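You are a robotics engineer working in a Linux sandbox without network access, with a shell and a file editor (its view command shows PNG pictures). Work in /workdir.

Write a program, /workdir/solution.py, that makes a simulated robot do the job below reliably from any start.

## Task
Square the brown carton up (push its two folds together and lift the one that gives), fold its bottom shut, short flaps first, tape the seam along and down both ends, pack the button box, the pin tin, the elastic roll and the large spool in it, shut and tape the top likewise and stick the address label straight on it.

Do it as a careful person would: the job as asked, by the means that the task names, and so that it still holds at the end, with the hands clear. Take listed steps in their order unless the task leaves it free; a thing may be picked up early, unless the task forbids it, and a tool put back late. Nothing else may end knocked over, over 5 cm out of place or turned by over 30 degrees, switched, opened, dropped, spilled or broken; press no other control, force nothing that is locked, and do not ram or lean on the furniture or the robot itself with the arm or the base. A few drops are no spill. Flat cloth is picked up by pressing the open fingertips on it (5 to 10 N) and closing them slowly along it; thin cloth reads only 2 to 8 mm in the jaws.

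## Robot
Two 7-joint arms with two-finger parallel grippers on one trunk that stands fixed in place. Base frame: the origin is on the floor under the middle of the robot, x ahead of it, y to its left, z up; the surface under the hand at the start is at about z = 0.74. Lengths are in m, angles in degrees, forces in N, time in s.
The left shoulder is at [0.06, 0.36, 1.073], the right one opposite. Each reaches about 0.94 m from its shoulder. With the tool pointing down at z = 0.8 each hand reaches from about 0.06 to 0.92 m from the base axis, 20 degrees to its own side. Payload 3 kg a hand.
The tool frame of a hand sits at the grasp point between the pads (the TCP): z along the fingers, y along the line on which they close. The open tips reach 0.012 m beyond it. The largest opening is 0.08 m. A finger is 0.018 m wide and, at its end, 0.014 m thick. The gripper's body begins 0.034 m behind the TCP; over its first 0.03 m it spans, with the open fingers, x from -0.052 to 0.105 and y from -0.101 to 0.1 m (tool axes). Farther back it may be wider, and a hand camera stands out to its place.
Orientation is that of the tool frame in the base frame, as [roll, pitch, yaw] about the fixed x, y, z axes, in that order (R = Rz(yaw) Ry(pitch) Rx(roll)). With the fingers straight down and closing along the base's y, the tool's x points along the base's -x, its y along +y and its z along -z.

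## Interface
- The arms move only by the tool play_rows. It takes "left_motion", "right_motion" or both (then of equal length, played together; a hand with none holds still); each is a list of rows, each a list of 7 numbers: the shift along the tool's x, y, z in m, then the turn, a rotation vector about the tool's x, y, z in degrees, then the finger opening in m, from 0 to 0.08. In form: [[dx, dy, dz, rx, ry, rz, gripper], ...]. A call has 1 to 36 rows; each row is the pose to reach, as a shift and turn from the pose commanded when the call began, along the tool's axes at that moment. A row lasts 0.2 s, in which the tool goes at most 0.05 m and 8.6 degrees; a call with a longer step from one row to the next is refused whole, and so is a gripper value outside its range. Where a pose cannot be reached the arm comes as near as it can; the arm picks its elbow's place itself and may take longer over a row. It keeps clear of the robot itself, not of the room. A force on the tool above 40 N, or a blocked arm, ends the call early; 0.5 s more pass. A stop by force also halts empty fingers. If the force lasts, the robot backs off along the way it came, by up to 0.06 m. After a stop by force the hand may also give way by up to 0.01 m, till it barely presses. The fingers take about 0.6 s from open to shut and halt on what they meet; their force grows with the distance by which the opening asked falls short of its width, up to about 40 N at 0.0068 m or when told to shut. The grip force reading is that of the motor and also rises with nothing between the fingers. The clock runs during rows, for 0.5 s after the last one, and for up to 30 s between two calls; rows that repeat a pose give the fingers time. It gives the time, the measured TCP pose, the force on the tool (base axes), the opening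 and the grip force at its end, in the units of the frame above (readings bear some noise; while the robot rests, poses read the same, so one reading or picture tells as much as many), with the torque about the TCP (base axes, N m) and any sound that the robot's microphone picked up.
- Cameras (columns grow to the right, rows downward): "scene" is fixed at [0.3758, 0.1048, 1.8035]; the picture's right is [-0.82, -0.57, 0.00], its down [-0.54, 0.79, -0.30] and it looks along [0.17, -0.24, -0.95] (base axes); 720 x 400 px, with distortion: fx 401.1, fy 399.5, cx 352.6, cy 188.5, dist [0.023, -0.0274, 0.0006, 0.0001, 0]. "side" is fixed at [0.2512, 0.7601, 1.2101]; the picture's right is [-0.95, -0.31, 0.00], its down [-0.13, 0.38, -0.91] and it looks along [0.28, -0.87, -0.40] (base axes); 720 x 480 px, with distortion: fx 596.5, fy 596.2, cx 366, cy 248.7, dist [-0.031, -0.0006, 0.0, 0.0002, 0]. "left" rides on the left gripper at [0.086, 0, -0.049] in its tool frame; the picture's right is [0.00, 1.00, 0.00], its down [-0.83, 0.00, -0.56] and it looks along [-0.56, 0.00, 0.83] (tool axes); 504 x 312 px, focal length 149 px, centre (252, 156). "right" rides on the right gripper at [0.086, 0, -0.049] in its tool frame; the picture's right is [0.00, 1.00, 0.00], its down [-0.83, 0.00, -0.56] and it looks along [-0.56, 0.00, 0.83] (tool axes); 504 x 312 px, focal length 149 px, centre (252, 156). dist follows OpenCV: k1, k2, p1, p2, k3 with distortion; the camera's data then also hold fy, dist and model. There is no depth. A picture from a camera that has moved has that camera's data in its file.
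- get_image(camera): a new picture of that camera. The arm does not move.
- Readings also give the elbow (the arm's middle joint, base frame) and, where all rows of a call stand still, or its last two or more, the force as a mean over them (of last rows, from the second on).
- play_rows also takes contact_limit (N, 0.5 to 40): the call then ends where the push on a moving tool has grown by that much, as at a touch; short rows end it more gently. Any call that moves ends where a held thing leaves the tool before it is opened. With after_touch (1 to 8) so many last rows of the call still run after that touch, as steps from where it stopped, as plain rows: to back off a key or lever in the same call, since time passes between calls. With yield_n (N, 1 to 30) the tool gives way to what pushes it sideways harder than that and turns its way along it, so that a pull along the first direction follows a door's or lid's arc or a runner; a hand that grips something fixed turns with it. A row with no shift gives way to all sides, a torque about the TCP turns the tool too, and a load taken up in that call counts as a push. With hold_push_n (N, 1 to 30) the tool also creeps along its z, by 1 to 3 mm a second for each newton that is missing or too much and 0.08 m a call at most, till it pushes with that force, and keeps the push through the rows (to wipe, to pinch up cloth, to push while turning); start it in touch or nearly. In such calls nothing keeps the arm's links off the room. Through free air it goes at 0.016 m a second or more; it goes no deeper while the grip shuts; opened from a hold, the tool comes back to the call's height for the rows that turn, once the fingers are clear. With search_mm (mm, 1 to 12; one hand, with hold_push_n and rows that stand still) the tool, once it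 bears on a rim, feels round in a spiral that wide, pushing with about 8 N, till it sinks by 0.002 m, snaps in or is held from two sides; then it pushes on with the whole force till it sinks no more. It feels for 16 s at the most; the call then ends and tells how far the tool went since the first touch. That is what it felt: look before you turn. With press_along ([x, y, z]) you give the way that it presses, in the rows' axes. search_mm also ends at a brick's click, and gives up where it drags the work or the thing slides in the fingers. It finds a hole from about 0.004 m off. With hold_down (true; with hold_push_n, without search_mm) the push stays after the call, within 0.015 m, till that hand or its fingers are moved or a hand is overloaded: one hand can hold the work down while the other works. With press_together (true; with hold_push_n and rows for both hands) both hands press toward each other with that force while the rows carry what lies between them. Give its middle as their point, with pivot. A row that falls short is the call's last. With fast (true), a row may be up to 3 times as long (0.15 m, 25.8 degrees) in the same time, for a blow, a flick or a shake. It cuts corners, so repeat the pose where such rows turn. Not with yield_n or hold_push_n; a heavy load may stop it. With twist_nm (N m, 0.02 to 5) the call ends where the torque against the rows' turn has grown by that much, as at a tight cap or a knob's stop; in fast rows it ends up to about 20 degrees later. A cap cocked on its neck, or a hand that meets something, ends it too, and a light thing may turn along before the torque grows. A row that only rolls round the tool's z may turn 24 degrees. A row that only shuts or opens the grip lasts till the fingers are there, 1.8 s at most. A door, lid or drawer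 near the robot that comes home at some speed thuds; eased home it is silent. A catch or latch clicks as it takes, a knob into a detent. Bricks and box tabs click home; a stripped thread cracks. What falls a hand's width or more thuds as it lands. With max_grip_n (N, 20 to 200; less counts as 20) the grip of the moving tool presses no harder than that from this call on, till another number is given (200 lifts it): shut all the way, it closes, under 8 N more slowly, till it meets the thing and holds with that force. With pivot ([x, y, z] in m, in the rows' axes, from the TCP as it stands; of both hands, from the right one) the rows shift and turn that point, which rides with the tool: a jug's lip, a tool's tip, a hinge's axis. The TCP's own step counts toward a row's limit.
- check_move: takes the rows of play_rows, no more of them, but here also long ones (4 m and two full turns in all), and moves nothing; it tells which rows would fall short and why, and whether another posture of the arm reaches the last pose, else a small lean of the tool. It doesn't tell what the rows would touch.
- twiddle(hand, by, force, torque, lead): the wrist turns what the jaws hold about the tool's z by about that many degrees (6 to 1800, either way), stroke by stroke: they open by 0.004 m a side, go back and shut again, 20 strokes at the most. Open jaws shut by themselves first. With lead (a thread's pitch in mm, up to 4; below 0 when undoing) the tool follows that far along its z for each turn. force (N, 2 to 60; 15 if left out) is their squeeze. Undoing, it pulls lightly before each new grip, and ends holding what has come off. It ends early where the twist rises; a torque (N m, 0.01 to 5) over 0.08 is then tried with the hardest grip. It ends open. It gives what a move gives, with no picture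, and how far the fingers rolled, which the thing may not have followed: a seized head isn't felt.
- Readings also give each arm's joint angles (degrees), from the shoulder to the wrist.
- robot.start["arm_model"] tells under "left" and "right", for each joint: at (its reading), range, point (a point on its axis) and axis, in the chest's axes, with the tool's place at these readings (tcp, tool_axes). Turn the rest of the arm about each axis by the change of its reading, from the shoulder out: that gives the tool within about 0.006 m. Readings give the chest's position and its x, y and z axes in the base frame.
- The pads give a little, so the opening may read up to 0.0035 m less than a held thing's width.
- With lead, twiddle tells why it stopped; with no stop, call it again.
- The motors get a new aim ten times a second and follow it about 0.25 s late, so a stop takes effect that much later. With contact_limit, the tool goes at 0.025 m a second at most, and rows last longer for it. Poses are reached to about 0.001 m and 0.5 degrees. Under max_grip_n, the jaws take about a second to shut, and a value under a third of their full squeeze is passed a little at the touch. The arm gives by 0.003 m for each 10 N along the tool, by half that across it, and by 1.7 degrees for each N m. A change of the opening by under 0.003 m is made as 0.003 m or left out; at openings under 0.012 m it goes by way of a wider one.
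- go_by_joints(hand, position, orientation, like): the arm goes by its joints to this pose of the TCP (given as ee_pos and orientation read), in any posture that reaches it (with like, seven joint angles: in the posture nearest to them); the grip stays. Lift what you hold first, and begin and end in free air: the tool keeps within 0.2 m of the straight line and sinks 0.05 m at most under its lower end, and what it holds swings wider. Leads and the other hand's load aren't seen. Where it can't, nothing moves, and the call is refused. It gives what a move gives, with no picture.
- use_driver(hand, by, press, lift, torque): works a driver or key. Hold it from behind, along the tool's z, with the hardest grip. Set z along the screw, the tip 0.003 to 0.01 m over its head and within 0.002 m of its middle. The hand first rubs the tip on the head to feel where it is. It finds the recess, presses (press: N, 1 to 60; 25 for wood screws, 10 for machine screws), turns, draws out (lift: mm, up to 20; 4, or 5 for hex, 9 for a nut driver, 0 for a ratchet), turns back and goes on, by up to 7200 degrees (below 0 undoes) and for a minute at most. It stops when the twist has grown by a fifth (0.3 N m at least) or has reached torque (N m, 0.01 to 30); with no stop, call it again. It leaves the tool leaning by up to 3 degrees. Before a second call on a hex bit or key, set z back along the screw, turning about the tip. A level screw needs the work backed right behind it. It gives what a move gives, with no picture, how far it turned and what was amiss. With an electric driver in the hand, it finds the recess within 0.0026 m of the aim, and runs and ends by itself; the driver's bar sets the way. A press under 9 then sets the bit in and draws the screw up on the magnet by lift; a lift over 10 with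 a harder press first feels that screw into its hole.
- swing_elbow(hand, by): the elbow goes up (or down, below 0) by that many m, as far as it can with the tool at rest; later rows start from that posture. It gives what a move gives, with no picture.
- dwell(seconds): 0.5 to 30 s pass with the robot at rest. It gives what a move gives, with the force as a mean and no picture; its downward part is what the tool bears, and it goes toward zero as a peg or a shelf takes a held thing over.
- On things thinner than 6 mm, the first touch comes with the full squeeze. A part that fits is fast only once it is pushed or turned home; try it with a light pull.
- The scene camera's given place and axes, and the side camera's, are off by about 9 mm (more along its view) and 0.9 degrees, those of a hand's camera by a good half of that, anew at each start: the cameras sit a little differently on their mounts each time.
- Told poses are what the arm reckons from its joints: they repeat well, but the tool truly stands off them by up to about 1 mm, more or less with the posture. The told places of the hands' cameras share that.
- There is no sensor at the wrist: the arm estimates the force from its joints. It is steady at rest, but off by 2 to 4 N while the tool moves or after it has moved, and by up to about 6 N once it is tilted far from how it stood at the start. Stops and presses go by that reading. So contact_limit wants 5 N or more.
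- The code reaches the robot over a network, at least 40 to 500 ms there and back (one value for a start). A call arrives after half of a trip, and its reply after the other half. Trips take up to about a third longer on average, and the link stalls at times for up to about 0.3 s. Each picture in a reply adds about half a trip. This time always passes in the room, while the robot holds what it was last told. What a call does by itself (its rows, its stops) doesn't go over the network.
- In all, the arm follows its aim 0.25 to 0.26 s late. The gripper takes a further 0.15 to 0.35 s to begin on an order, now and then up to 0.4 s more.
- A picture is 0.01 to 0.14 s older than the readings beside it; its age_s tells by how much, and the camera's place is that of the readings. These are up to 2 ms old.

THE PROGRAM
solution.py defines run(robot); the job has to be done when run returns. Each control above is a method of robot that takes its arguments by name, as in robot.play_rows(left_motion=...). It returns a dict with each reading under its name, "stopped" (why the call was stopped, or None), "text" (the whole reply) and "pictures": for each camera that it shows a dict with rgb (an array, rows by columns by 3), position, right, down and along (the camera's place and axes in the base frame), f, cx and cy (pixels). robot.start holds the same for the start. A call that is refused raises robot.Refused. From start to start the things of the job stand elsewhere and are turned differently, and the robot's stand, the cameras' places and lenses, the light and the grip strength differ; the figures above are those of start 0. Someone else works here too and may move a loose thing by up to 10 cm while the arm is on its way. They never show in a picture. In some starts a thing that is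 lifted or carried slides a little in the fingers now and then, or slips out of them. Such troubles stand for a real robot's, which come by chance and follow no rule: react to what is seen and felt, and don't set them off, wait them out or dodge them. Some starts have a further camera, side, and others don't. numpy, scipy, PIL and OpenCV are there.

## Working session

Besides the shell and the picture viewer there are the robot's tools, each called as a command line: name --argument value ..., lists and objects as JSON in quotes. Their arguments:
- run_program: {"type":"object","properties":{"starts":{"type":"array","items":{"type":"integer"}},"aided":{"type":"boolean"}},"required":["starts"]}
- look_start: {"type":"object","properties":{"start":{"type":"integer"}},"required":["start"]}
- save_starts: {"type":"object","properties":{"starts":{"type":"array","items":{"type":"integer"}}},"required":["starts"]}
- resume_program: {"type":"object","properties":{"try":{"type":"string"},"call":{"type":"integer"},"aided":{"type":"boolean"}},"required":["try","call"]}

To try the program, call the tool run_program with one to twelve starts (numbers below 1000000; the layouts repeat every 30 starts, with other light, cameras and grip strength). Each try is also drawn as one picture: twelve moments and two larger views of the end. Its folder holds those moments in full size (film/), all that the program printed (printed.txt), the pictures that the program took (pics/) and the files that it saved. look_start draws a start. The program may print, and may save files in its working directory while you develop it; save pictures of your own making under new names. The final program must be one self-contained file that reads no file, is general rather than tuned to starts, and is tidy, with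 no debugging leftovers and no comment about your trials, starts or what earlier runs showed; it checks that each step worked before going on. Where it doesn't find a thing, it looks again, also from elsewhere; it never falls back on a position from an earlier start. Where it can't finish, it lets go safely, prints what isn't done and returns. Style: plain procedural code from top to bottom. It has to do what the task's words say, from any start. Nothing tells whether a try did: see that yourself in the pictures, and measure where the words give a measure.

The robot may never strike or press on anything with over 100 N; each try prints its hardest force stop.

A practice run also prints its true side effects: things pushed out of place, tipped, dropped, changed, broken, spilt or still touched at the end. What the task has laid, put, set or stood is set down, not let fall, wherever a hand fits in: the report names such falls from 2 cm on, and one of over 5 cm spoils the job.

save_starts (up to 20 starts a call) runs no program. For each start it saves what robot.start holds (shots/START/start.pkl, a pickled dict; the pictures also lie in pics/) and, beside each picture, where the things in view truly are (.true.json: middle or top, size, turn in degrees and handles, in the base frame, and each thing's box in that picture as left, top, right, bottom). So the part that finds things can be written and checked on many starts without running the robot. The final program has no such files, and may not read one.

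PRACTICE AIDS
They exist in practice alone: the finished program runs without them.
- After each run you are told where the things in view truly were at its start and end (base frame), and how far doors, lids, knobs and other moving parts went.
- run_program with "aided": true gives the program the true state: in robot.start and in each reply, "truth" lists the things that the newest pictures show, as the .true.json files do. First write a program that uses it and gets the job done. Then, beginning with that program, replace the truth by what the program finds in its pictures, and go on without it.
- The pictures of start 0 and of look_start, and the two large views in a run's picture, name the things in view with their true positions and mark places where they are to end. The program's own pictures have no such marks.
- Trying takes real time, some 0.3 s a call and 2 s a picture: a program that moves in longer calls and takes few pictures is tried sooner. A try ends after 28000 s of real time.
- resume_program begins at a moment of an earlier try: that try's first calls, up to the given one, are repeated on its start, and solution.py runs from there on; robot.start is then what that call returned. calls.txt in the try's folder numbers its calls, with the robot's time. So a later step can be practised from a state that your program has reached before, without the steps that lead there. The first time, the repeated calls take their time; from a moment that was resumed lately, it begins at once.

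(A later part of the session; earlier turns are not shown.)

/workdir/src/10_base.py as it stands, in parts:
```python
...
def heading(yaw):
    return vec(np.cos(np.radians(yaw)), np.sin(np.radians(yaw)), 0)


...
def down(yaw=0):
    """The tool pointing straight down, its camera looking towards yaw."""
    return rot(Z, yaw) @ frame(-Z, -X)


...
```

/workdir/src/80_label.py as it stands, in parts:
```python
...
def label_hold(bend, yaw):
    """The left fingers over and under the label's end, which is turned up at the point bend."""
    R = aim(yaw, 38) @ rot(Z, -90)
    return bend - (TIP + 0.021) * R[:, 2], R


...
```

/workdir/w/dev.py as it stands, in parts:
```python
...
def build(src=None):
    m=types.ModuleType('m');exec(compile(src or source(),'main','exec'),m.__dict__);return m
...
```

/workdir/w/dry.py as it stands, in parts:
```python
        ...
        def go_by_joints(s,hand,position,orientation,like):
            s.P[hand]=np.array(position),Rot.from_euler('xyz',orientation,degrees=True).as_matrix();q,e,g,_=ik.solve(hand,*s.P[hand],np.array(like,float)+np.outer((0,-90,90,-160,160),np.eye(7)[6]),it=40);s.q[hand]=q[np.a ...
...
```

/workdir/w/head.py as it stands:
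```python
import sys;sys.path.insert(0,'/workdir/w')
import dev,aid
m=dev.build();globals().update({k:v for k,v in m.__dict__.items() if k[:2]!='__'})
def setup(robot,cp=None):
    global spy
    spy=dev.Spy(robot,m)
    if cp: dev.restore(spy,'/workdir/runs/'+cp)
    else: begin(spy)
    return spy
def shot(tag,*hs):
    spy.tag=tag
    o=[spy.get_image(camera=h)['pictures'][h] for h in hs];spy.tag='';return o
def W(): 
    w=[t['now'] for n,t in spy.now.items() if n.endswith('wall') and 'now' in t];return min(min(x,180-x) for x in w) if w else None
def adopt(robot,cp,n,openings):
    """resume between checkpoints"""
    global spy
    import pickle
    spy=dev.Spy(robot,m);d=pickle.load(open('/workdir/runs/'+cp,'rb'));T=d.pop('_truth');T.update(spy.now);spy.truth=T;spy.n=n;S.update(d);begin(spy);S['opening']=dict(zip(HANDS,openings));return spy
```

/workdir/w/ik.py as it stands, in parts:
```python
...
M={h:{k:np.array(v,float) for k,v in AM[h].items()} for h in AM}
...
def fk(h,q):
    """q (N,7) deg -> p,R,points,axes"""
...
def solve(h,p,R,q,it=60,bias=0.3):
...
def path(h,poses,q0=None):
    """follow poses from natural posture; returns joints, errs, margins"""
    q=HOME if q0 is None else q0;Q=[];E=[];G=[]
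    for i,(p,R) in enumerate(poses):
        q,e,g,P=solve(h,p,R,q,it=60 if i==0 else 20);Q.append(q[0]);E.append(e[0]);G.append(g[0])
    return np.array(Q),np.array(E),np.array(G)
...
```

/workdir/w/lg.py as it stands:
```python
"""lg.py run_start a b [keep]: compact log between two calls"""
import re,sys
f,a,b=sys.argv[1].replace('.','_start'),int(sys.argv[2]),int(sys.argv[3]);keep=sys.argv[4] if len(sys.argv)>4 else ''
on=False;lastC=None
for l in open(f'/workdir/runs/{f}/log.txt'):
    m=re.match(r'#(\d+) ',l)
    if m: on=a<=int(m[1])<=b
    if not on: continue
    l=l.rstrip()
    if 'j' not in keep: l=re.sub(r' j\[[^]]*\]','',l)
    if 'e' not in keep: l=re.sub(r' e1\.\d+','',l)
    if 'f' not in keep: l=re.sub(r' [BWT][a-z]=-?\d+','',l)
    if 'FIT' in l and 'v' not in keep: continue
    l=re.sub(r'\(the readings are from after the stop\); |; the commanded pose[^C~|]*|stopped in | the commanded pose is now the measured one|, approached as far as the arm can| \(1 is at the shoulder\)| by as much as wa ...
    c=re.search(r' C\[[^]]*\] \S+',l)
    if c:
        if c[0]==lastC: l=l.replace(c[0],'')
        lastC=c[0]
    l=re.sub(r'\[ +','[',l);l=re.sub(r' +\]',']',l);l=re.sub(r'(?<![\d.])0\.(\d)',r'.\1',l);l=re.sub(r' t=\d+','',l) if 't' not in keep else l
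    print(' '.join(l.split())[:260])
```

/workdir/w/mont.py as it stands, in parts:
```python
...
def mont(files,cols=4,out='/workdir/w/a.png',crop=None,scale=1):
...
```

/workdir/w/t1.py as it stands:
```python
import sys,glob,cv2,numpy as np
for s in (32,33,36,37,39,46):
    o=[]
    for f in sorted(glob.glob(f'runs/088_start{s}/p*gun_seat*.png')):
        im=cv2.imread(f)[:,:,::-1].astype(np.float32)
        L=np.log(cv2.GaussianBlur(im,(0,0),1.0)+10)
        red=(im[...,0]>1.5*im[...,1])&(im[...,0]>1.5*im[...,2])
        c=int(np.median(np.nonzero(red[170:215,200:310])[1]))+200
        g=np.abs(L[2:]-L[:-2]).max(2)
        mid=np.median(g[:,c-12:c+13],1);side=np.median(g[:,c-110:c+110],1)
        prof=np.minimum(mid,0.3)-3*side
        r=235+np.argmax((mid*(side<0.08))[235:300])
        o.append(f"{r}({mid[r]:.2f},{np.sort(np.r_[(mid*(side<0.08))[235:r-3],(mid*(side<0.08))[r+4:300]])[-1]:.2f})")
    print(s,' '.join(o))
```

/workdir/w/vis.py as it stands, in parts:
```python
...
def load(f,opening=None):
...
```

```bash
cd /workdir; for s in 32 39 46 47 49 51; do echo $s $(grep -E "raise_long_flap:13(17|18)" runs/090_start$s/log.txt | sed -E 's/.* (R\[[^]]*\]) (F\[[^]]*\]).*(Tb=-?[0-9]+)?.*/\2/' | tr -s ' ') "| beside" $(grep -E "tape_seam:1250" runs/090_start$s/log.txt | sed -E 's/.*(F\[[^]]*\]).*/\1/' | tr -s ' '); done; tail -3 runs/090_start49/calls.txt | cut -c1-400; ls runs/090_start51/film | tail -1; python -c "
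import sys,glob,cv2;sys.path.insert(0,'w');from mont import mont
d='runs/090_start51/'
a=[cv2.resize(cv2.imread(f),(504,312)) for f in sorted(glob.glob(d+'film/*'))[-1:]]
e='runs/090_start50/'
b=[cv2.resize(cv2.imread(f),(504,312)) for f in sorted(glob.glob(e+'film/*'))[-1:]]
mont(a+sorted(glob.glob(d+'*trouble.png'))+b+sorted(glob.glob(e+'*trouble.png')),3)"
```

```text
32 F[0 1 2] F[0 0 1] F[-3 -4 14] F[ 0 4 16] | beside F[ 0 2 20] F[ 0 2 20] F[ 0 3 19]
39 F[ 0 -1 2] F[ 1 0 -1] F[-4 -3 9] F[-3 -2 12] | beside F[ 0 0 22] F[ 0 1 20] F[ 0 1 23]
46 F[-2 -1 1] F[ 0 3 -1] F[-3 -1 14] F[-4 1 18] | beside F[ 2 1 23] F[ 2 0 23]
47 F[ 1 0 -1] F[0 1 0] F[-4 -2 14] F[-2 2 17] | beside F[-1 2 23] F[ 0 1 20]
49 F[ 1 -1 1] F[-2 0 -2] F[1 0 0] F[0 0 0] | beside F[-2 0 20] F[-2 0 17]
51 F[1 0 0] F[ 3 1 -1] F[ 4 -2 0] | beside F[ 2 -2 21]
463 995.5 s play_rows
464 995.7 s get_image
465 996.0 s get_image
11_674s.png
```

View /workdir/w/a.png

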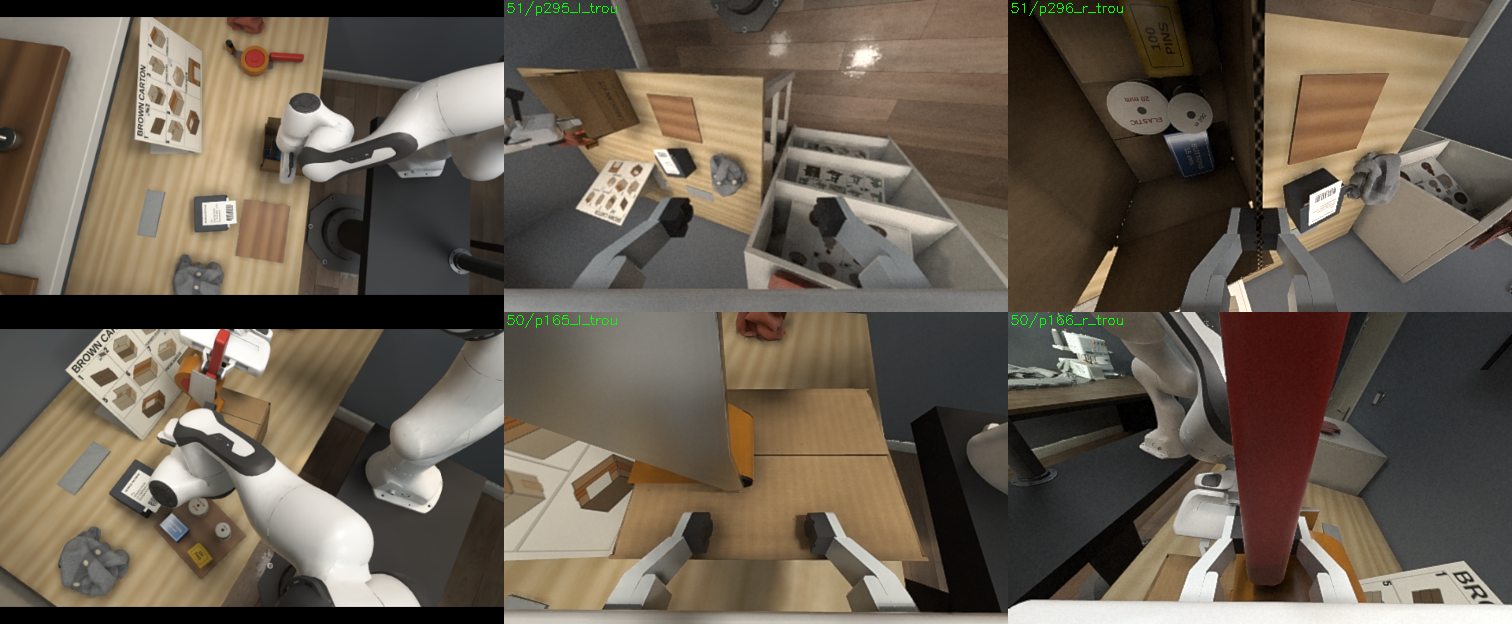

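```bash
cd /workdir; for s in 47 49 51; do grep -E "FIT carton" runs/090_start$s/log.txt | awk '{print}' >/dev/null; awk '/checkpoint 7/{print last} /FIT carton/{last=$0}' runs/090_start$s/log.txt | cut -c1-80;  grep -E "raise_long_flap" runs/090_start$s/log.txt | sed -E 's/^#([0-9]+) t=[0-9]+ raise_long_flap:([0-9]+) R\[ *[0-9.]+ +([-0-9. ]+)\] F(\[[^]]*\]) (w[0-9.]+).*C\[[0-9.]+,([-0-9.]+),[0-9.]+\] ([-0-9]+\/[0-9]+)(.*)/\2 \3 \4 \5 Cy\6 \7\8/; s/ [BW][a-z]=[-0-9]+//g; s/ ~.*//' | tr -s ' ' | cut -c1-90 | awk 'NR%9!=1 && NR%9!=0 && NR%9!=8'; done
```

```text
   FIT carton spot_carton [ 0.503 -0.2    2.35 ] s=0.56 err=3.6,0.4,2.3° C[0.499
1310 -0.317 0.847 [-1 0 2] w66.6 Cy-0.128 0/90 Tb=-89
1311 -0.318 0.846 [-1 0 2] w39.4 Cy-0.128 0/90 Tb=-89
1312 -0.316 0.88 [0 0 0] w12.5 Cy-0.126 0/88 Tb=-59
1314 -0.302 0.897 [ 0 -1 0] w3.2 Cy-0.13 2/88 Tb=-34
1317 -0.242 0.899 [ 1 0 -1] w3.2 Cy-0.128 2/88 Tb=25 Tf=-88
1318 -0.282 0.906 [0 1 0] w3.2 Cy-0.131 3/88 Tb=-14
1310 -0.079 0.846 [2 1 0] w66.2 Cy-0.132 3/90 Tf=-88
1311 -0.079 0.846 [2 1 0] w39.0 Cy-0.132 3/90 Tf=-88
1312 -0.08 0.881 [ 1 1 -2] w13.4 Cy-0.143 2/91 Tb=-12 Tf=-67
1314 -0.094 0.899 [-1 3 3] w3.5 Cy-0.146 2/90 Tb=-12 Tf=-43
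1317 -0.156 0.905 [-4 -2 14] w2.6 Cy-0.134 2/75 Tb=-38 Tf=44
1318 -0.111 0.914 [-2 2 17] w2.6 Cy-0.135 2/77 Tb=-17 Tf=4
   FIT carton find [ 0.579 -0.164  2.45 ] s=0.43 err=3.0,-2.2,1.4° C[0.575,-0.09
1310 -0.283 0.847 [-1 -2 -1] w65.8 Cy-0.09 1/90 Tb=-88
1311 -0.282 0.847 [ 0 -1 -2] w38.9 Cy-0.09 1/90 Tb=-88
1312 -0.28 0.881 [ 0 1 -4] w13.0 Cy-0.088 1/88 Tb=-61
1314 -0.267 0.897 [ 1 0 -2] w3.2 Cy-0.094 2/89 Tb=-34
1317 -0.206 0.9 [ 1 -1 1] w3.2 Cy-0.093 2/89 Tb=26 Tf=-87
1318 -0.247 0.905 [-2 0 -2] w3.2 Cy-0.093 2/89 Tb=-13
1310 -0.044 0.847 [ 0 -2 0] w66.1 Cy-0.094 2/90 Tf=-87
1311 -0.043 0.847 [ 0 -3 0] w39.1 Cy-0.094 2/90 Tf=-87
1312 -0.045 0.881 [ 0 -2 0] w11.9 Cy-0.094 3/91 Tb=-12 Tf=-58
1314 -0.059 0.897 [ 0 -1 -2] w3.5 Cy-0.09 3/92 Tb=-12 Tf=-34
1317 -0.119 0.899 [1 0 0] w3.5 Cy-0.092 3/91 Tb=-12 Tf=26
1318 -0.078 0.906 [0 0 0] w3.5 Cy-0.09 3/91 Tb=-12 Tf=-13
   FIT carton spot_carton [ 0.485 -0.286  0.881] s=0.49 err=2.1,1.4,0.9° C[0.483
1310 -0.404 0.846 [ 2 -2 2] w66.0 Cy-0.215 0/90 Tb=-91
1311 -0.404 0.846 [ 2 -2 2] w39.1 Cy-0.215 0/90 Tb=-91
1312 -0.403 0.88 [ 1 -2 0] w13.3 Cy-0.215 0/88 Tb=-60
1314 -0.389 0.896 [ 3 -1 -1] w3.2 Cy-0.218 1/88 Tb=-35
1317 -0.329 0.898 [1 0 0] w3.2 Cy-0.214 1/88 Tb=25 Tf=-86
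1318 -0.37 0.904 [ 3 1 -1] w3.2 Cy-0.218 1/88 Tb=-14
1310 -0.166 0.846 [-1 3 2] w66.2 Cy-0.22 1/90 Tf=-86
1311 -0.166 0.846 [-1 2 3] w39.6 Cy-0.22 1/90 Tf=-87
1312 -0.167 0.88 [ 0 2 -1] w13.1 Cy-0.229 0/91 Tb=-12 Tf=-66
1314 -0.181 0.897 [2 2 1] w4.1 Cy-0.234 0/90 Tb=-12 Tf=-47
1317 -0.236 0.916 [ 4 -2 0] w3.2 Cy-0.217 1/90 Tb=-12 Tf=14
```

```bash
cd /workdir; for s in 32 39 46 47 49 50 51; do grep -E "tape_seam:12(50|48|4[01]|39|38)|shut_long_flaps:107[0-9]" runs/090_start$s/log.txt | grep " L\[" | awk '{print $3}' | sort | uniq -c >/dev/null; grep -E "tape_seam:1250" runs/090_start$s/log.txt | sed -E 's/.* L(\[[^]]*\]) F(\[[^]]*\]) w[0-9.]+ j(\[[^]]*\]).*/'$s' \1 \2 \3/' | tr -s ' ' | head -2; done; grep -hE "tape_seam:1238" runs/090_start*/log.txt | sed -E 's/.* L(\[[^]]*\]) F(\[[^]]*\]).*/\2/' | tr -s ' ' | tr '\n' ' '; for s in 32 39; do awk '/checkpoint 9/{on=1} on' runs/090_start$s/log.txt | grep -E "heard" | sed -E 's/^(#[0-9]+) t=[0-9]+ ([a-z_]+:[0-9]+).*F(\[[^]]*\]).*heard: ([a-z, ]+).*/\1 \2 \3 \4/' | tr -s ' ' | head -14 | tr '\n' ';'; echo; done
```

```text
32 [ 0.629 -0.138 0.928] [ 0 2 20] [30 40 5 90 72 48 64]
32 [ 0.623 -0.146 0.859] [ 0 2 20] [20 49 20 89 68 36 60]
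39 [ 0.627 -0.145 0.928] [ 0 0 22] [29 40 7 90 72 46 64]
39 [ 0.633 -0.152 0.859] [ 0 1 20] [21 51 19 85 64 39 63]
46 [ 0.573 -0.141 0.927] [ 2 1 23] [ 49 32 -10 105 96 39 58]
46 [ 0.57 -0.159 0.858] [ 2 0 23] [ 68 44 -31 101 114 47 55]
47 [ 0.57 -0.141 0.927] [-1 2 23] [ 51 31 -12 105 97 40 57]
47 [ 0.573 -0.158 0.858] [ 0 1 20] [ 72 46 -35 102 117 47 56]
49 [ 0.633 -0.143 0.928] [-2 0 20] [25 42 12 89 68 44 66]
49 [ 0.63 -0.15 0.858] [-2 0 17] [18 51 23 86 62 38 63]
50 [ 0.527 -0.146 0.93 ] [1 2 4] [-89 -39 127 114 119 51 60]
51 [ 0.575 -0.2 0.927] [ 2 -2 21] [22 41 28 96 74 21 66]
#380 roll:1216 [ 6 -1 -4] rip, snap, rip ;#382 roll:1216 [ 5 -1 -5] snap, rip ;#386 roll:1219 [ 6 -1 -4] rip ;#390 roll:1216 [ 5 0 -5] rip ;#391 tape_seam:1243 [ 2 -1 -5] rip ;#394 tape_seam:1246 [3 0 4] rip, rip, rip ;#397 tape_seam:1252 [ 0 0 -3] rip, rip, rip ;#399 roll:1216 [-2 1 -6] rip ;#401 roll:1216 [-4 0 -5] rip ;#404 roll:1216 [-7 0 -5] rip ;#405 cut:1229 [ 1 0 -4] snap, rip ;#406 tape_seam:1259 [ 2 0 -5] snap ;#445 roll:1216 [ 6 -1 -4] rip ;#446 roll:1216 [ 5 -1 -5] rip ;
#424 roll:1216 [ 3 -1 -4] rip ;#426 roll:1219 [ 4 -2 -3] snap, rip ;#427 roll:1216 [ 5 -2 -6] snap, rip ;#428 roll:1216 [ 3 0 -5] rip ;#433 roll:1219 [ 3 -1 2] rip ;#434 tape_seam:1246 [ 0 -1 5] rip, rip ;#435 tape_seam:1248 [1 2 2] rip ;#437 tape_seam:1252 [0 0 0] rip, rip, rip ;#439 roll:1216 [-9 1 -5] rip ;#440 roll:1216 [-7 0 -3] rip ;#442 roll:1216 [-8 1 -3] rip ;#443 cut:1229 [ 1 1 -5] snap, rip ;#444 tape_seam:1259 [ 0 -1 -6] snap ;#483 roll:1216 [ 3 0 -3] rip ;
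```

```bash
cd /workdir; python w/lg.py 090.32 377 386 j| sed -E 's/ w22.0//' | cut -c1-170; echo;  python w/lg.py 090.32 443 448 j| sed -E 's/ w22.0//' | cut -c1-170; echo; python w/lg.py 090.39 422 428 | sed -E 's/ w22.0//' | cut -c1-150; for s in 32 39; do grep "FIT carton hold_shut" runs/090_start$s/log.txt | cut -c1-80; done
```

```text
#378 tape_seam:1239 L[.553 -.198 .86] F[2 2 15] w60.5 j[54 46 -2 85 146 1 36] C[.627,-.137,.792] -5/90
#379 tape_seam:1240 R[.844 -.219 .954] F[2 1 -4] w21.8 j[-17 69 25 55 69 81 82] ~gun[.846,-.224,.912]/175/90
#380 roll:1216 R[.847 -.22 .939] F[6 -1 -4] w22.5 j[-16 71 24 52 68 81 89] !! heard: rip, snap, rip ~gun[.845,-.224,.897]/176/90
#381 roll:1219 R[.845 -.219 .939] F[7 -1 -4] w22.7 j[-16 71 24 53 68 81 89]
#382 roll:1216 R[.845 -.219 .956] F[5 -1 -5] w22.7 j[-17 68 25 55 68 81 90] !! heard: snap, rip ~gun[.844,-.224,.914]/176/90
#383 roll:1219 R[.844 -.219 .956] F[6 -1 -4] w22.7 j[-17 68 25 56 69 81 89]
#384 roll:1219 R[.842 -.22 .957] F[6 0 -4] w22.9 j[-17 68 25 56 69 81 89] ~gun[.841,-.224,.914]/176/90
#385 roll:1219 R[.841 -.219 .958] F[6 -1 -4] w23.1 j[-18 67 25 57 69 80 88]
#386 roll:1219 R[.838 -.219 .957] F[6 -1 -4] w23.3 j[-18 67 25 58 69 80 88] !! heard: rip ~gun[.839,-.223,.914]/176/90

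#443 tape_seam:1239 L[.562 -.2 .859] F[2 1 13] w59.8 j[54 47 -2 83 146 0 36] C[.629,-.137,.792] -4/90
#444 tape_seam:1240 R[.853 -.217 .955] F[1 2 -4] w21.8 j[-16 72 25 48 68 82 85] ~gun[.856,-.22,.914]/172/91
#445 roll:1216 R[.854 -.218 .94] F[6 -1 -4] w22.1 j[-15 74 24 46 68 82 92] !! heard: rip ~gun[.852,-.221,.899]/173/91
#446 roll:1216 R[.853 -.217 .957] F[5 -1 -5] w22.1 j[-16 72 25 49 68 82 92] !! heard: rip ~gun[.851,-.221,.917]/173/91
#447 roll:1216 R[.853 -.218 .98] F[5 0 -5] w22.1 j[-16 69 25 51 68 82 93] !! heard: rip ~gun[.851,-.221,.939]/173/91
#448 roll:1219 R[.853 -.218 .98] F[6 1 -4] w22.1 j[-16 69 25 51 68 82 92]

#422 tape_seam:1239 L[.561 -.202 .859] F[1 1 17] w60.0 C[.633,-.139,.792] -7/90
#423 tape_seam:1240 R[.85 -.234 .952] F[0 0 -4] ~gun[.851,-.236,.91]/173/90
#424 roll:1216 R[.851 -.234 .938] F[3 -1 -4] !! heard: rip ~gun[.848,-.236,.895]/174/90
#425 roll:1219 R[.85 -.234 .938] F[4 -1 -4]
#426 roll:1219 R[.848 -.234 .939] F[4 -2 -3] w22.4 !! heard: snap, rip
#427 roll:1216 R[.848 -.234 .955] F[5 -2 -6] w22.4 !! heard: snap, rip ~gun[.846,-.236,.913]/174/90
#428 roll:1216 R[.848 -.234 .978] F[3 0 -5] w22.4 !! heard: rip C[.632,-.139,.792] -7/90 ~gun[.846,-.236,.935]/174/90
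   FIT carton hold_shut [ 0.619 -0.195 -7.377] s=0.49 err=-3.4,3.0,-0.4° C[0.631
   FIT carton hold_shut [ 0.618 -0.205 -4.643] s=0.46 err=-3.2,4.2,0.4° C[0.627,
   FIT carton hold_shut [ 0.625 -0.205 -3.957] s=0.40 err=0.9,3.7,0.0° C[0.629,-
   FIT carton hold_shut [ 0.619 -0.203 -6.578] s=0.50 err=-2.6,-0.2,0.4° C[0.63,
   FIT carton hold_shut [ 0.624 -0.21  -6.973] s=0.44 err=-0.6,0.7,0.0° C[0.633,
   FIT carton hold_shut [ 0.629 -0.211 -6.254] s=0.40 err=1.5,0.1,-0.3° C[0.635,
```

```bash
cd /workdir; sed -i "s/for s in (32,33,36,37,39,46)/for s in (32,33,39,46,47,49,50,51)/; s/088_start/090_start/; s/235:300/235:310/g; s/r+4:300/r+4:310/" w/t1.py; python w/t1.py;  python -c "
import sys,glob;sys.path.insert(0,'w');from mont import mont
g=lambda s:sorted(glob.glob(f'runs/090_start{s}/p*gun_seat*.png'))
mont(g(49)+g(47)[:2],5,crop=(170,312,170,334),scale=1.6)"
```

```text
32 271(0.58,0.09) 269(0.40,0.07) 270(0.60,0.11) 269(0.38,0.07) 270(0.57,0.09) 267(0.41,0.06)
33 283(0.83,0.07) 282(0.27,0.10) 284(0.60,0.06)
39 281(0.42,0.13) 280(0.48,0.10) 278(0.42,0.12) 277(0.44,0.06) 277(0.40,0.13) 276(0.49,0.10)
46 280(0.56,0.08) 279(0.37,0.08) 280(0.55,0.08) 282(0.47,0.11) 281(0.22,0.09)
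47 300(0.68,0.07) 299(0.17,0.04) 299(0.69,0.09) 299(0.13,0.04)
49 308(0.08,0.04) 291(0.04,0.03) 306(0.47,0.07) 306(0.29,0.05) 306(0.49,0.08) 305(0.29,0.05) 309(0.26,0.07) 308(0.23,0.04)
50 274(0.66,0.10) 272(0.63,0.11) 270(0.33,0.10)
51 287(0.50,0.08) 286(0.39,0.04)
```

View /workdir/w/a.png

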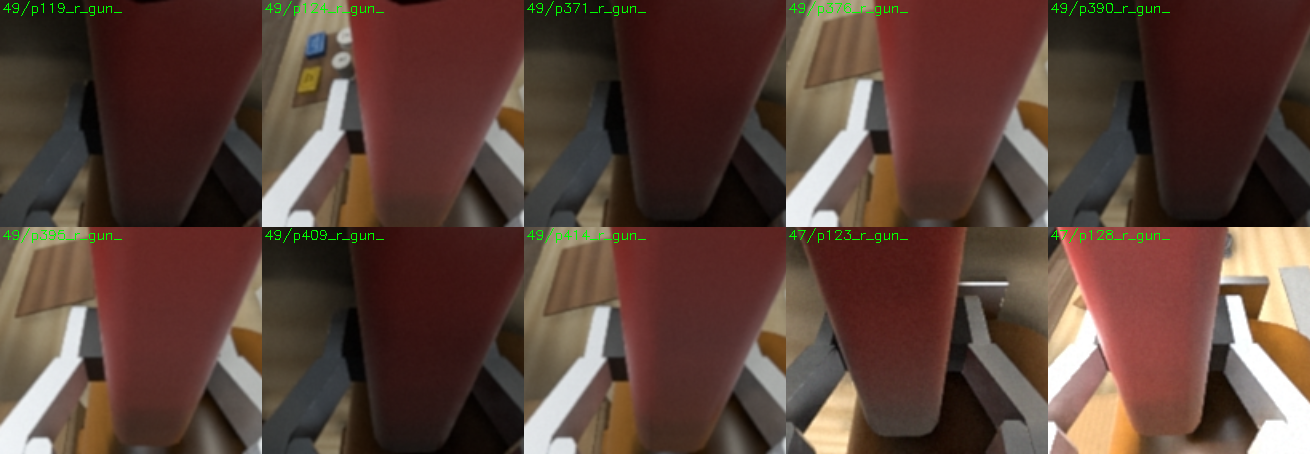

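```bash
cd /workdir; cat w/ik.py | head -50; for s in 32 39 46 47; do awk '/checkpoint 10/{on=1} on' runs/090_start$s/log.txt | grep -E "take_label:1442|reach:22|lay_label" | sed -n '2,7p' | grep " L\[" | sed -E 's/ F\[[^]]*\]//; s/ e1.*//' | tr -s ' '; echo; done
```

```text
import numpy as np,pickle
from scipy.spatial.transform import Rotation as Rot
_s=pickle.load(open('/workdir/shots/0/start.pkl','rb'));AM=_s['arm_model'];CH=np.array([0,0,1.073])
M={h:{k:np.array(v,float) for k,v in AM[h].items()} for h in AM}
def _rot(a,t):
    K=np.array([[0,-a[2],a[1]],[a[2],0,-a[0]],[-a[1],a[0],0]])
    return np.eye(3)+np.sin(t)[:,None,None]*K+(1-np.cos(t))[:,None,None]*(K@K)
def fk(h,q):
    """q (N,7) deg -> p,R,points,axes"""
    m=M[h];q=np.atleast_2d(q);N=len(q);R=np.tile(np.eye(3),(N,1,1));t=np.zeros((N,3));P=[];A=[]
    for i in range(7):
        a=m['axis'][i]/np.linalg.norm(m['axis'][i]);p=m['point'][i]
        P.append(R@p+t+CH);A.append(R@a)
        Ri=_rot(a,np.radians(q[:,i]-m['at'][i]))
        t=t+np.einsum('nij,nj->ni',R,p-Ri@p);R=R@Ri
    return R@m['tcp']+t+CH,R@m['tool_axes'].T,np.stack(P,1),np.stack(A,1)
def solve(h,p,R,q,it=60,bias=0.3):
    m=M[h];lo,hi=m['range'].T;q=np.array(np.atleast_2d(q),float);mid=(lo+hi)/2;half=(hi-lo)/2
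    for k in range(it):
        pp,RR,P,A=fk(h,q)
        e=np.c_[p-pp,0.3*Rot.from_matrix(R@RR.transpose(0,2,1)).as_rotvec()]
        J=np.concatenate([np.cross(A,pp[:,None]-P),0.3*A],2).transpose(0,2,1)
        Ji=J.transpose(0,2,1)@np.linalg.inv(J@J.transpose(0,2,1)+1e-4*np.eye(6))
        dq=np.einsum('nij,nj->ni',Ji,e)
        if k<it-8:
            n=-bias*((q-mid)/half)**5;n[:,2]-=bias*0.15*np.radians(q[:,2])
            dq+=n-np.einsum('nij,nj->ni',Ji@J,n)
        dq*=np.minimum(1,0.4/np.abs(dq).max(1,keepdims=True).clip(1e-9))
        q=np.clip(q+np.degrees(dq),lo,hi)
    pp,RR,P,A=fk(h,q)
    err=np.linalg.norm(np.c_[p-pp,0.3*Rot.from_matrix(R@RR.transpose(0,2,1)).as_rotvec()],axis=1)
    return q,err,np.minimum(q-lo,hi-q).min(1),P
HOME=np.array([10,15,0,120,0,45,0.])
def path(h,poses,q0=None):
    """follow poses from natural posture; returns joints, errs, margins"""
    q=HOME if q0 is None else q0;Q=[];E=[];G=[]
    for i,(p,R) in enumerate(poses):
        q,e,g,P=solve(h,p,R,q,it=60 if i==0 else 20);Q.append(q[0]);E.append(e[0]);G.append(g[0])
    return np.array(Q),np.array(E),np.array(G)
def allsol(h,p,R,n=40,seed=0):
    lo,hi=M[h]['range'].T;rg=np.random.default_rng(seed);q=rg.uniform(lo,hi,(n,7));q[:,:3]=rg.uniform([-60,-30,-60],[60,60,60],(n,3))
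    q,e,g,P=solve(h,p,R,q,it=100);ok=e<0.002;o=[]
    for i in np.argsort(-g):
        if ok[i] and all(np.abs(q[i]-x).max()>25 for x,_,_ in o): o.append((q[i],g[i],P[i]))
    return o
#486 t=1017 reach:221 L[0.712 0.085 0.935] w79.8 j[ 11 29 15 108 -98 32 27]
#491 t=1027 take_label:1442 L[0.815 0.104 0.996] w0.2 j[ 6 37 17 88 -84 30 4]
#492 t=1029 reach:221 L[ 0.614 -0.206 0.995] w0.2 j[ 38 38 15 87 -78 43 10]
#493 t=1030 lay_label:1459 L[ 0.614 -0.206 0.935] w0.2 j[ 40 43 13 86 -83 42 16]
#494 t=1034 lay_label:1460 L[ 0.585 -0.204 0.871] w0.2 j[ 43 46 11 88 -89 41 26]

#523 t=1064 reach:221 L[ 0.71 -0.014 0.935] w80.2 j[ 14 38 25 96 -91 46 22]
#528 t=1074 take_label:1442 L[0.813 0.01 0.995] w0.4 j[ 10 46 26 76 -84 45 3]
#529 t=1076 reach:221 L[ 0.619 -0.212 0.995] w0.4 j[ 38 39 15 85 -78 42 8]
#530 t=1077 lay_label:1459 L[ 0.619 -0.211 0.935] w0.4 j[ 39 44 13 84 -84 40 14]
#531 t=1081 lay_label:1460 L[ 0.591 -0.209 0.871] w0.4 j[ 42 47 11 87 -90 39 24]

#443 t=995 reach:221 L[0.601 0.187 0.936] w79.4 j[ -9 11 24 131 -141 17 55]
#448 t=1006 take_label:1442 L[0.704 0.177 0.994] w0.3 j[ -1 19 13 113 -117 8 27]
#449 t=1009 reach:221 L[ 0.568 -0.222 0.995] w0.3 j[ 52 38 6 85 -68 55 16]
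#450 t=1011 lay_label:1459 L[ 0.567 -0.222 0.935] w0.3 j[ 53 42 5 84 -71 53 21]
#451 t=1015 lay_label:1460 L[ 0.539 -0.226 0.871] w0.3 j[ 55 47 4 86 -74 52 28]

#410 t=850 reach:221 L[0.59 0.086 0.935] w80.0 j[ -8 17 33 126 -141 17 49]
#415 t=860 take_label:1442 L[0.688 0.054 0.996] w0.3 j[ 0 25 22 108 -113 8 18]
#416 t=862 reach:221 L[ 0.574 -0.22 0.995] w0.3 j[ 55 39 2 82 -64 56 15]
#417 t=863 lay_label:1459 L[ 0.573 -0.223 0.935] w0.3 j[ 56 44 1 82 -67 53 20]
#418 t=867 lay_label:1460 L[ 0.546 -0.228 0.871] w0.3 j[ 58 48 0 83 -69 52 27]
```

```bash
cd /workdir; python - <<'E'
import sys;sys.path.insert(0,'w')
import ik,numpy as np,dev,pickle
m=dev.build()
np.set_printoptions(precision=3,suppress=True)
S=pickle.load(open('runs/090_start49/cp_10.pkl','rb'));print(S['carton'],S['label'])
q0=np.array([12,45,-14,72,-113,-27,19.]);yaw=S['carton'][2]
far=m.at(S['carton'],m.RIM)+m.LABEL_LONG/2*m.heading(yaw)
p,R=m.label_hold(far+0.07*m.Z-m.rot(m.heading(yaw+90),52)@m.heading(yaw)*(m.LABEL_LONG-m.LABEL_END-0.001),yaw)
q,e,g,P=ik.solve('left',p,R,np.array(m.LAYING_POSTURE,float),bias=0);print(p,q,e,g)
Q=q0+(q[0]-q0)*np.linspace(0,1,7)[:,None];pp=ik.fk('left',Q)[0];print(pp)
print(ik.M['left']['range'].tolist())
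E
python w/lg.py 090.49 451 459 j | cut -c1-150
```

```text
[ 0.626 -0.209 -5.217] [  0.833   0.179 -25.333]
[ 0.611 -0.208  0.994] [[ 48.086  36.211   1.457  88.023 -71.751  35.911   7.916]] [0.] [62.789]
[[ 0.815  0.186  0.997]
 [ 0.816  0.099  1.009]
 [ 0.803  0.019  1.018]
 [ 0.775 -0.053  1.021]
 [ 0.733 -0.115  1.018]
 [ 0.678 -0.168  1.009]
 [ 0.611 -0.208  0.994]]
[[-164.0, 164.0], [-99.0, 99.0], [-164.0, 164.0], [6.0, 174.0], [-164.0, 164.0], [-33.0, 179.0], [-209.0, 119.0]]
#451 reach:221 L[.78 .206 .951] F[-2 0 -2] w80.0 j[-44 74 82 91 -80 65 -158] C[.631,-.138,.792] -7/90
#452 close_in:889 L[.778 .204 .949] F[-2 0 -1] w80.0 j[-44 74 82 91 -80 65 -158]
#454 close_in:889 L[.778 .204 .889] F[-1 0 -2] w80.0 j[-43 77 78 91 -85 61 -157]
#456 take_label:1432 L[.778 .205 .94] F[-2 -1 -1] w80.0 j[-43 74 81 91 -80 64 -158]
#457 reach:221 L[.72 .233 .935] F[-3 1 -1] w80.0 j[-42 44 50 105 -142 2 11]
#458 take_label:1436 L[.755 .216 .835] F[-3 1 -1] w58.0 j[-36 62 48 94 -148 7 7]
#459 take_label:1437 L[.791 .199 .836] F[-3 0 -2] w58.0 j[-28 63 41 84 -139 3 3]
```

```bash
cd /workdir; cat > solution.py <<'E'
import sys;sys.path.insert(0,'/workdir/w')
from head import *
import ik
from scipy.spatial.transform import Rotation
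def run(robot):
    setup(robot,None)
    def gj(p,R,like):
        try:
            r=robot.go_by_joints(hand='left',position=list(map(float,p)),orientation=Rotation.from_matrix(R).as_euler('xyz',degrees=True).tolist(),like=list(map(float,like)));print('ok',r['left_joint angles'])
        except robot.Refused as e: print('REFUSED',e)
    m.go('right',vec(0.56,-0.55,1.08),m.rot(X,20)@m.down(0))
    q0=np.array([12,45,-14,72,-113,-27,19.]);p0,R0=[a[0] for a in ik.fk('left',q0)[:2]]
    yaw=-5.2;far=m.at(vec(0.626,-0.209),m.RIM)+m.LABEL_LONG/2*m.heading(yaw)
    p,R=m.label_hold(far+0.07*m.Z-m.rot(m.heading(yaw+90),52)@m.heading(yaw)*(m.LABEL_LONG-m.LABEL_END-0.001),yaw)
    gj(p0,R0,q0);gj(p,R,m.LAYING_POSTURE)
    gj(p0,R0,q0);gj((p+p0)/2+0.05*Z-0.05*X,R,m.LAYING_POSTURE);gj(p,R,m.LAYING_POSTURE)
E
```

```text
(no output)
```

run_program --starts '[49]' --aided true

```text
start 49: the program ran to its end; ended at 14 s after 6 calls; force stops 0; side effects: none; picture: runs/091_start49/film.png
truly, at the start (base frame, m): brown carton middle [0.636, -0.137, 0.742], turned -84.0 degrees; button box middle [0.596, 0.202, 0.76], turned -87.0 degrees; brown carton inside top [0.591, -0.141, 0.813], turned -84.0 degrees; pin tin middle [0.596, 0.098, 0.758], turned -95.0 degrees; elastic roll middle [0.684, 0.202, 0.76], turned -90.0 degrees; large spool middle [0.684, 0.098, 0.776], turned -90.0 degrees; address label middle [0.833, 0.18, 0.815], turned -116.0 degrees; notions board middle [0.64, 0.15, 0.744], turned -90.0 degrees; brown carton back wall middle [0.65, -0.276, 0.751], turned to 178.0 degrees (shut 90.0, open 0.0); brown carton back bottom flap middle [0.564, -0.284, 0.751], turned to 0.0 degrees (shut 90.0, open 0.0); brown carton right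 wall middle [0.653, -0.306, 0.744], turned to 2.0 degrees (shut 90.0, open 0.0); brown carton right bottom flap middle [0.571, -0.314, 0.744], turned to -0.0 degrees (shut 90.0, open 0.0); brown carton back top flap middle [0.736, -0.267, 0.751], turned to 0.0 degrees (shut 90.0, open 0.0); brown carton right top flap middle [0.735, -0.298, 0.744], turned to -0.0 degrees (shut 90.0, open 0.0); brown carton front bottom flap middle [0.55, -0.145, 0.742], turned to 0.0 degrees (shut 90.0, open 0.0); brown carton left wall middle [0.633, -0.107, 0.748], turned to 2.0 degrees (shut 90.0, open 0.0)
truly, at the end (base frame, m): brown carton middle [0.636, -0.137, 0.742], turned -84.0 degrees; button box middle [0.596, 0.202, 0.76], turned -87.0 degrees; brown carton inside top [0.591, -0.141, 0.813], turned -84.0 degrees; pin tin middle [0.596, 0.098, 0.758], turned -95.0 degrees; elastic roll middle [0.684, 0.202, 0.76], turned -90.0 degrees; large spool middle [0.684, 0.098, 0.776], turned -90.0 degrees; address label middle [0.833, 0.18, 0.815], turned -116.0 degrees; brown carton back wall middle [0.65, -0.276, 0.751], turned to 178.0 degrees (shut 90.0, open 0.0); brown carton back bottom flap middle [0.564, -0.284, 0.751], turned to 0.0 degrees (shut 90.0, open 0.0); brown carton left wall middle [0.633, -0.107, 0.748], turned to 2.0 degrees (shut 90.0, open 0.0); brown carton front bottom flap middle [0.55, -0.145, 0.742], turned to 0.0 degrees (shut 90.0, open 0.0); brown carton left bottom flap middle [0.551, -0.115, 0.748], turned to 0.0 degrees (shut 90.0, open 0.0); brown carton right wall middle [0.653, -0.306, 0.744], turned to 2.0 degrees (shut 90.0, open 0.0); brown carton right bottom flap middle [0.571, -0.314, 0.744], turned to -0.0 degrees (shut 90.0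, open 0.0); brown carton back top flap middle [0.736, -0.267, 0.751], turned to 0.0 degrees (shut 90.0, open 0.0); brown carton front top flap middle [0.722, -0.128, 0.742], turned to 0.0 degrees (shut 90.0, open 0.0)
truly, parts that move: brown carton back wall turns from 90 (shut) to 0 (open) degrees: 178 at the start, 178 to 178 on the way, 178 at the end; brown carton back bottom flap turns from 90 (shut) to 0 (open) degrees: 0 at the start, 0 to 0 on the way, 0 at the end; brown carton right wall turns from 90 (shut) to 0 (open) degrees: 2 at the start, 2 to 2 on the way, 2 at the end; brown carton right bottom flap turns from 90 (shut) to 0 (open) degrees: -0 at the start, -0 to -0 on the way, -0 at the end; brown carton back top flap turns from 90 (shut) to 0 (open) degrees: 0 at the start, 0 to 0 on the way, 0 at the end; brown carton right top flap turns from 90 (shut) to 0 (open) degrees: -0 at the start, -0 to -0 on the way, -0 at the end; brown carton front bottom flap turns from 90 (shut) to 0 (open) degrees: 0 at the start, 0 to 0 on the way, 0 at the end; brown carton left wall turns from 90 (shut) to 0 (open) degrees: 2 at the start, 2 to 2 on the way, 2 at the end
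ok [13.3, 45.1, -16.3, 73.0, -108.7, -27.7, 15.8]
ok [37.9, 37.2, 15.1, 87.6, -79.3, 41.2, 9.7]
ok [13.1, 45.0, -16.0, 73.2, -108.5, -27.6, 15.4]
ok [35.1, 17.5, -5.0, 110.1, -80.4, 18.9, 7.1]
ok [37.8, 37.2, 15.1, 87.6, -79.2, 41.1, 9.3]
```

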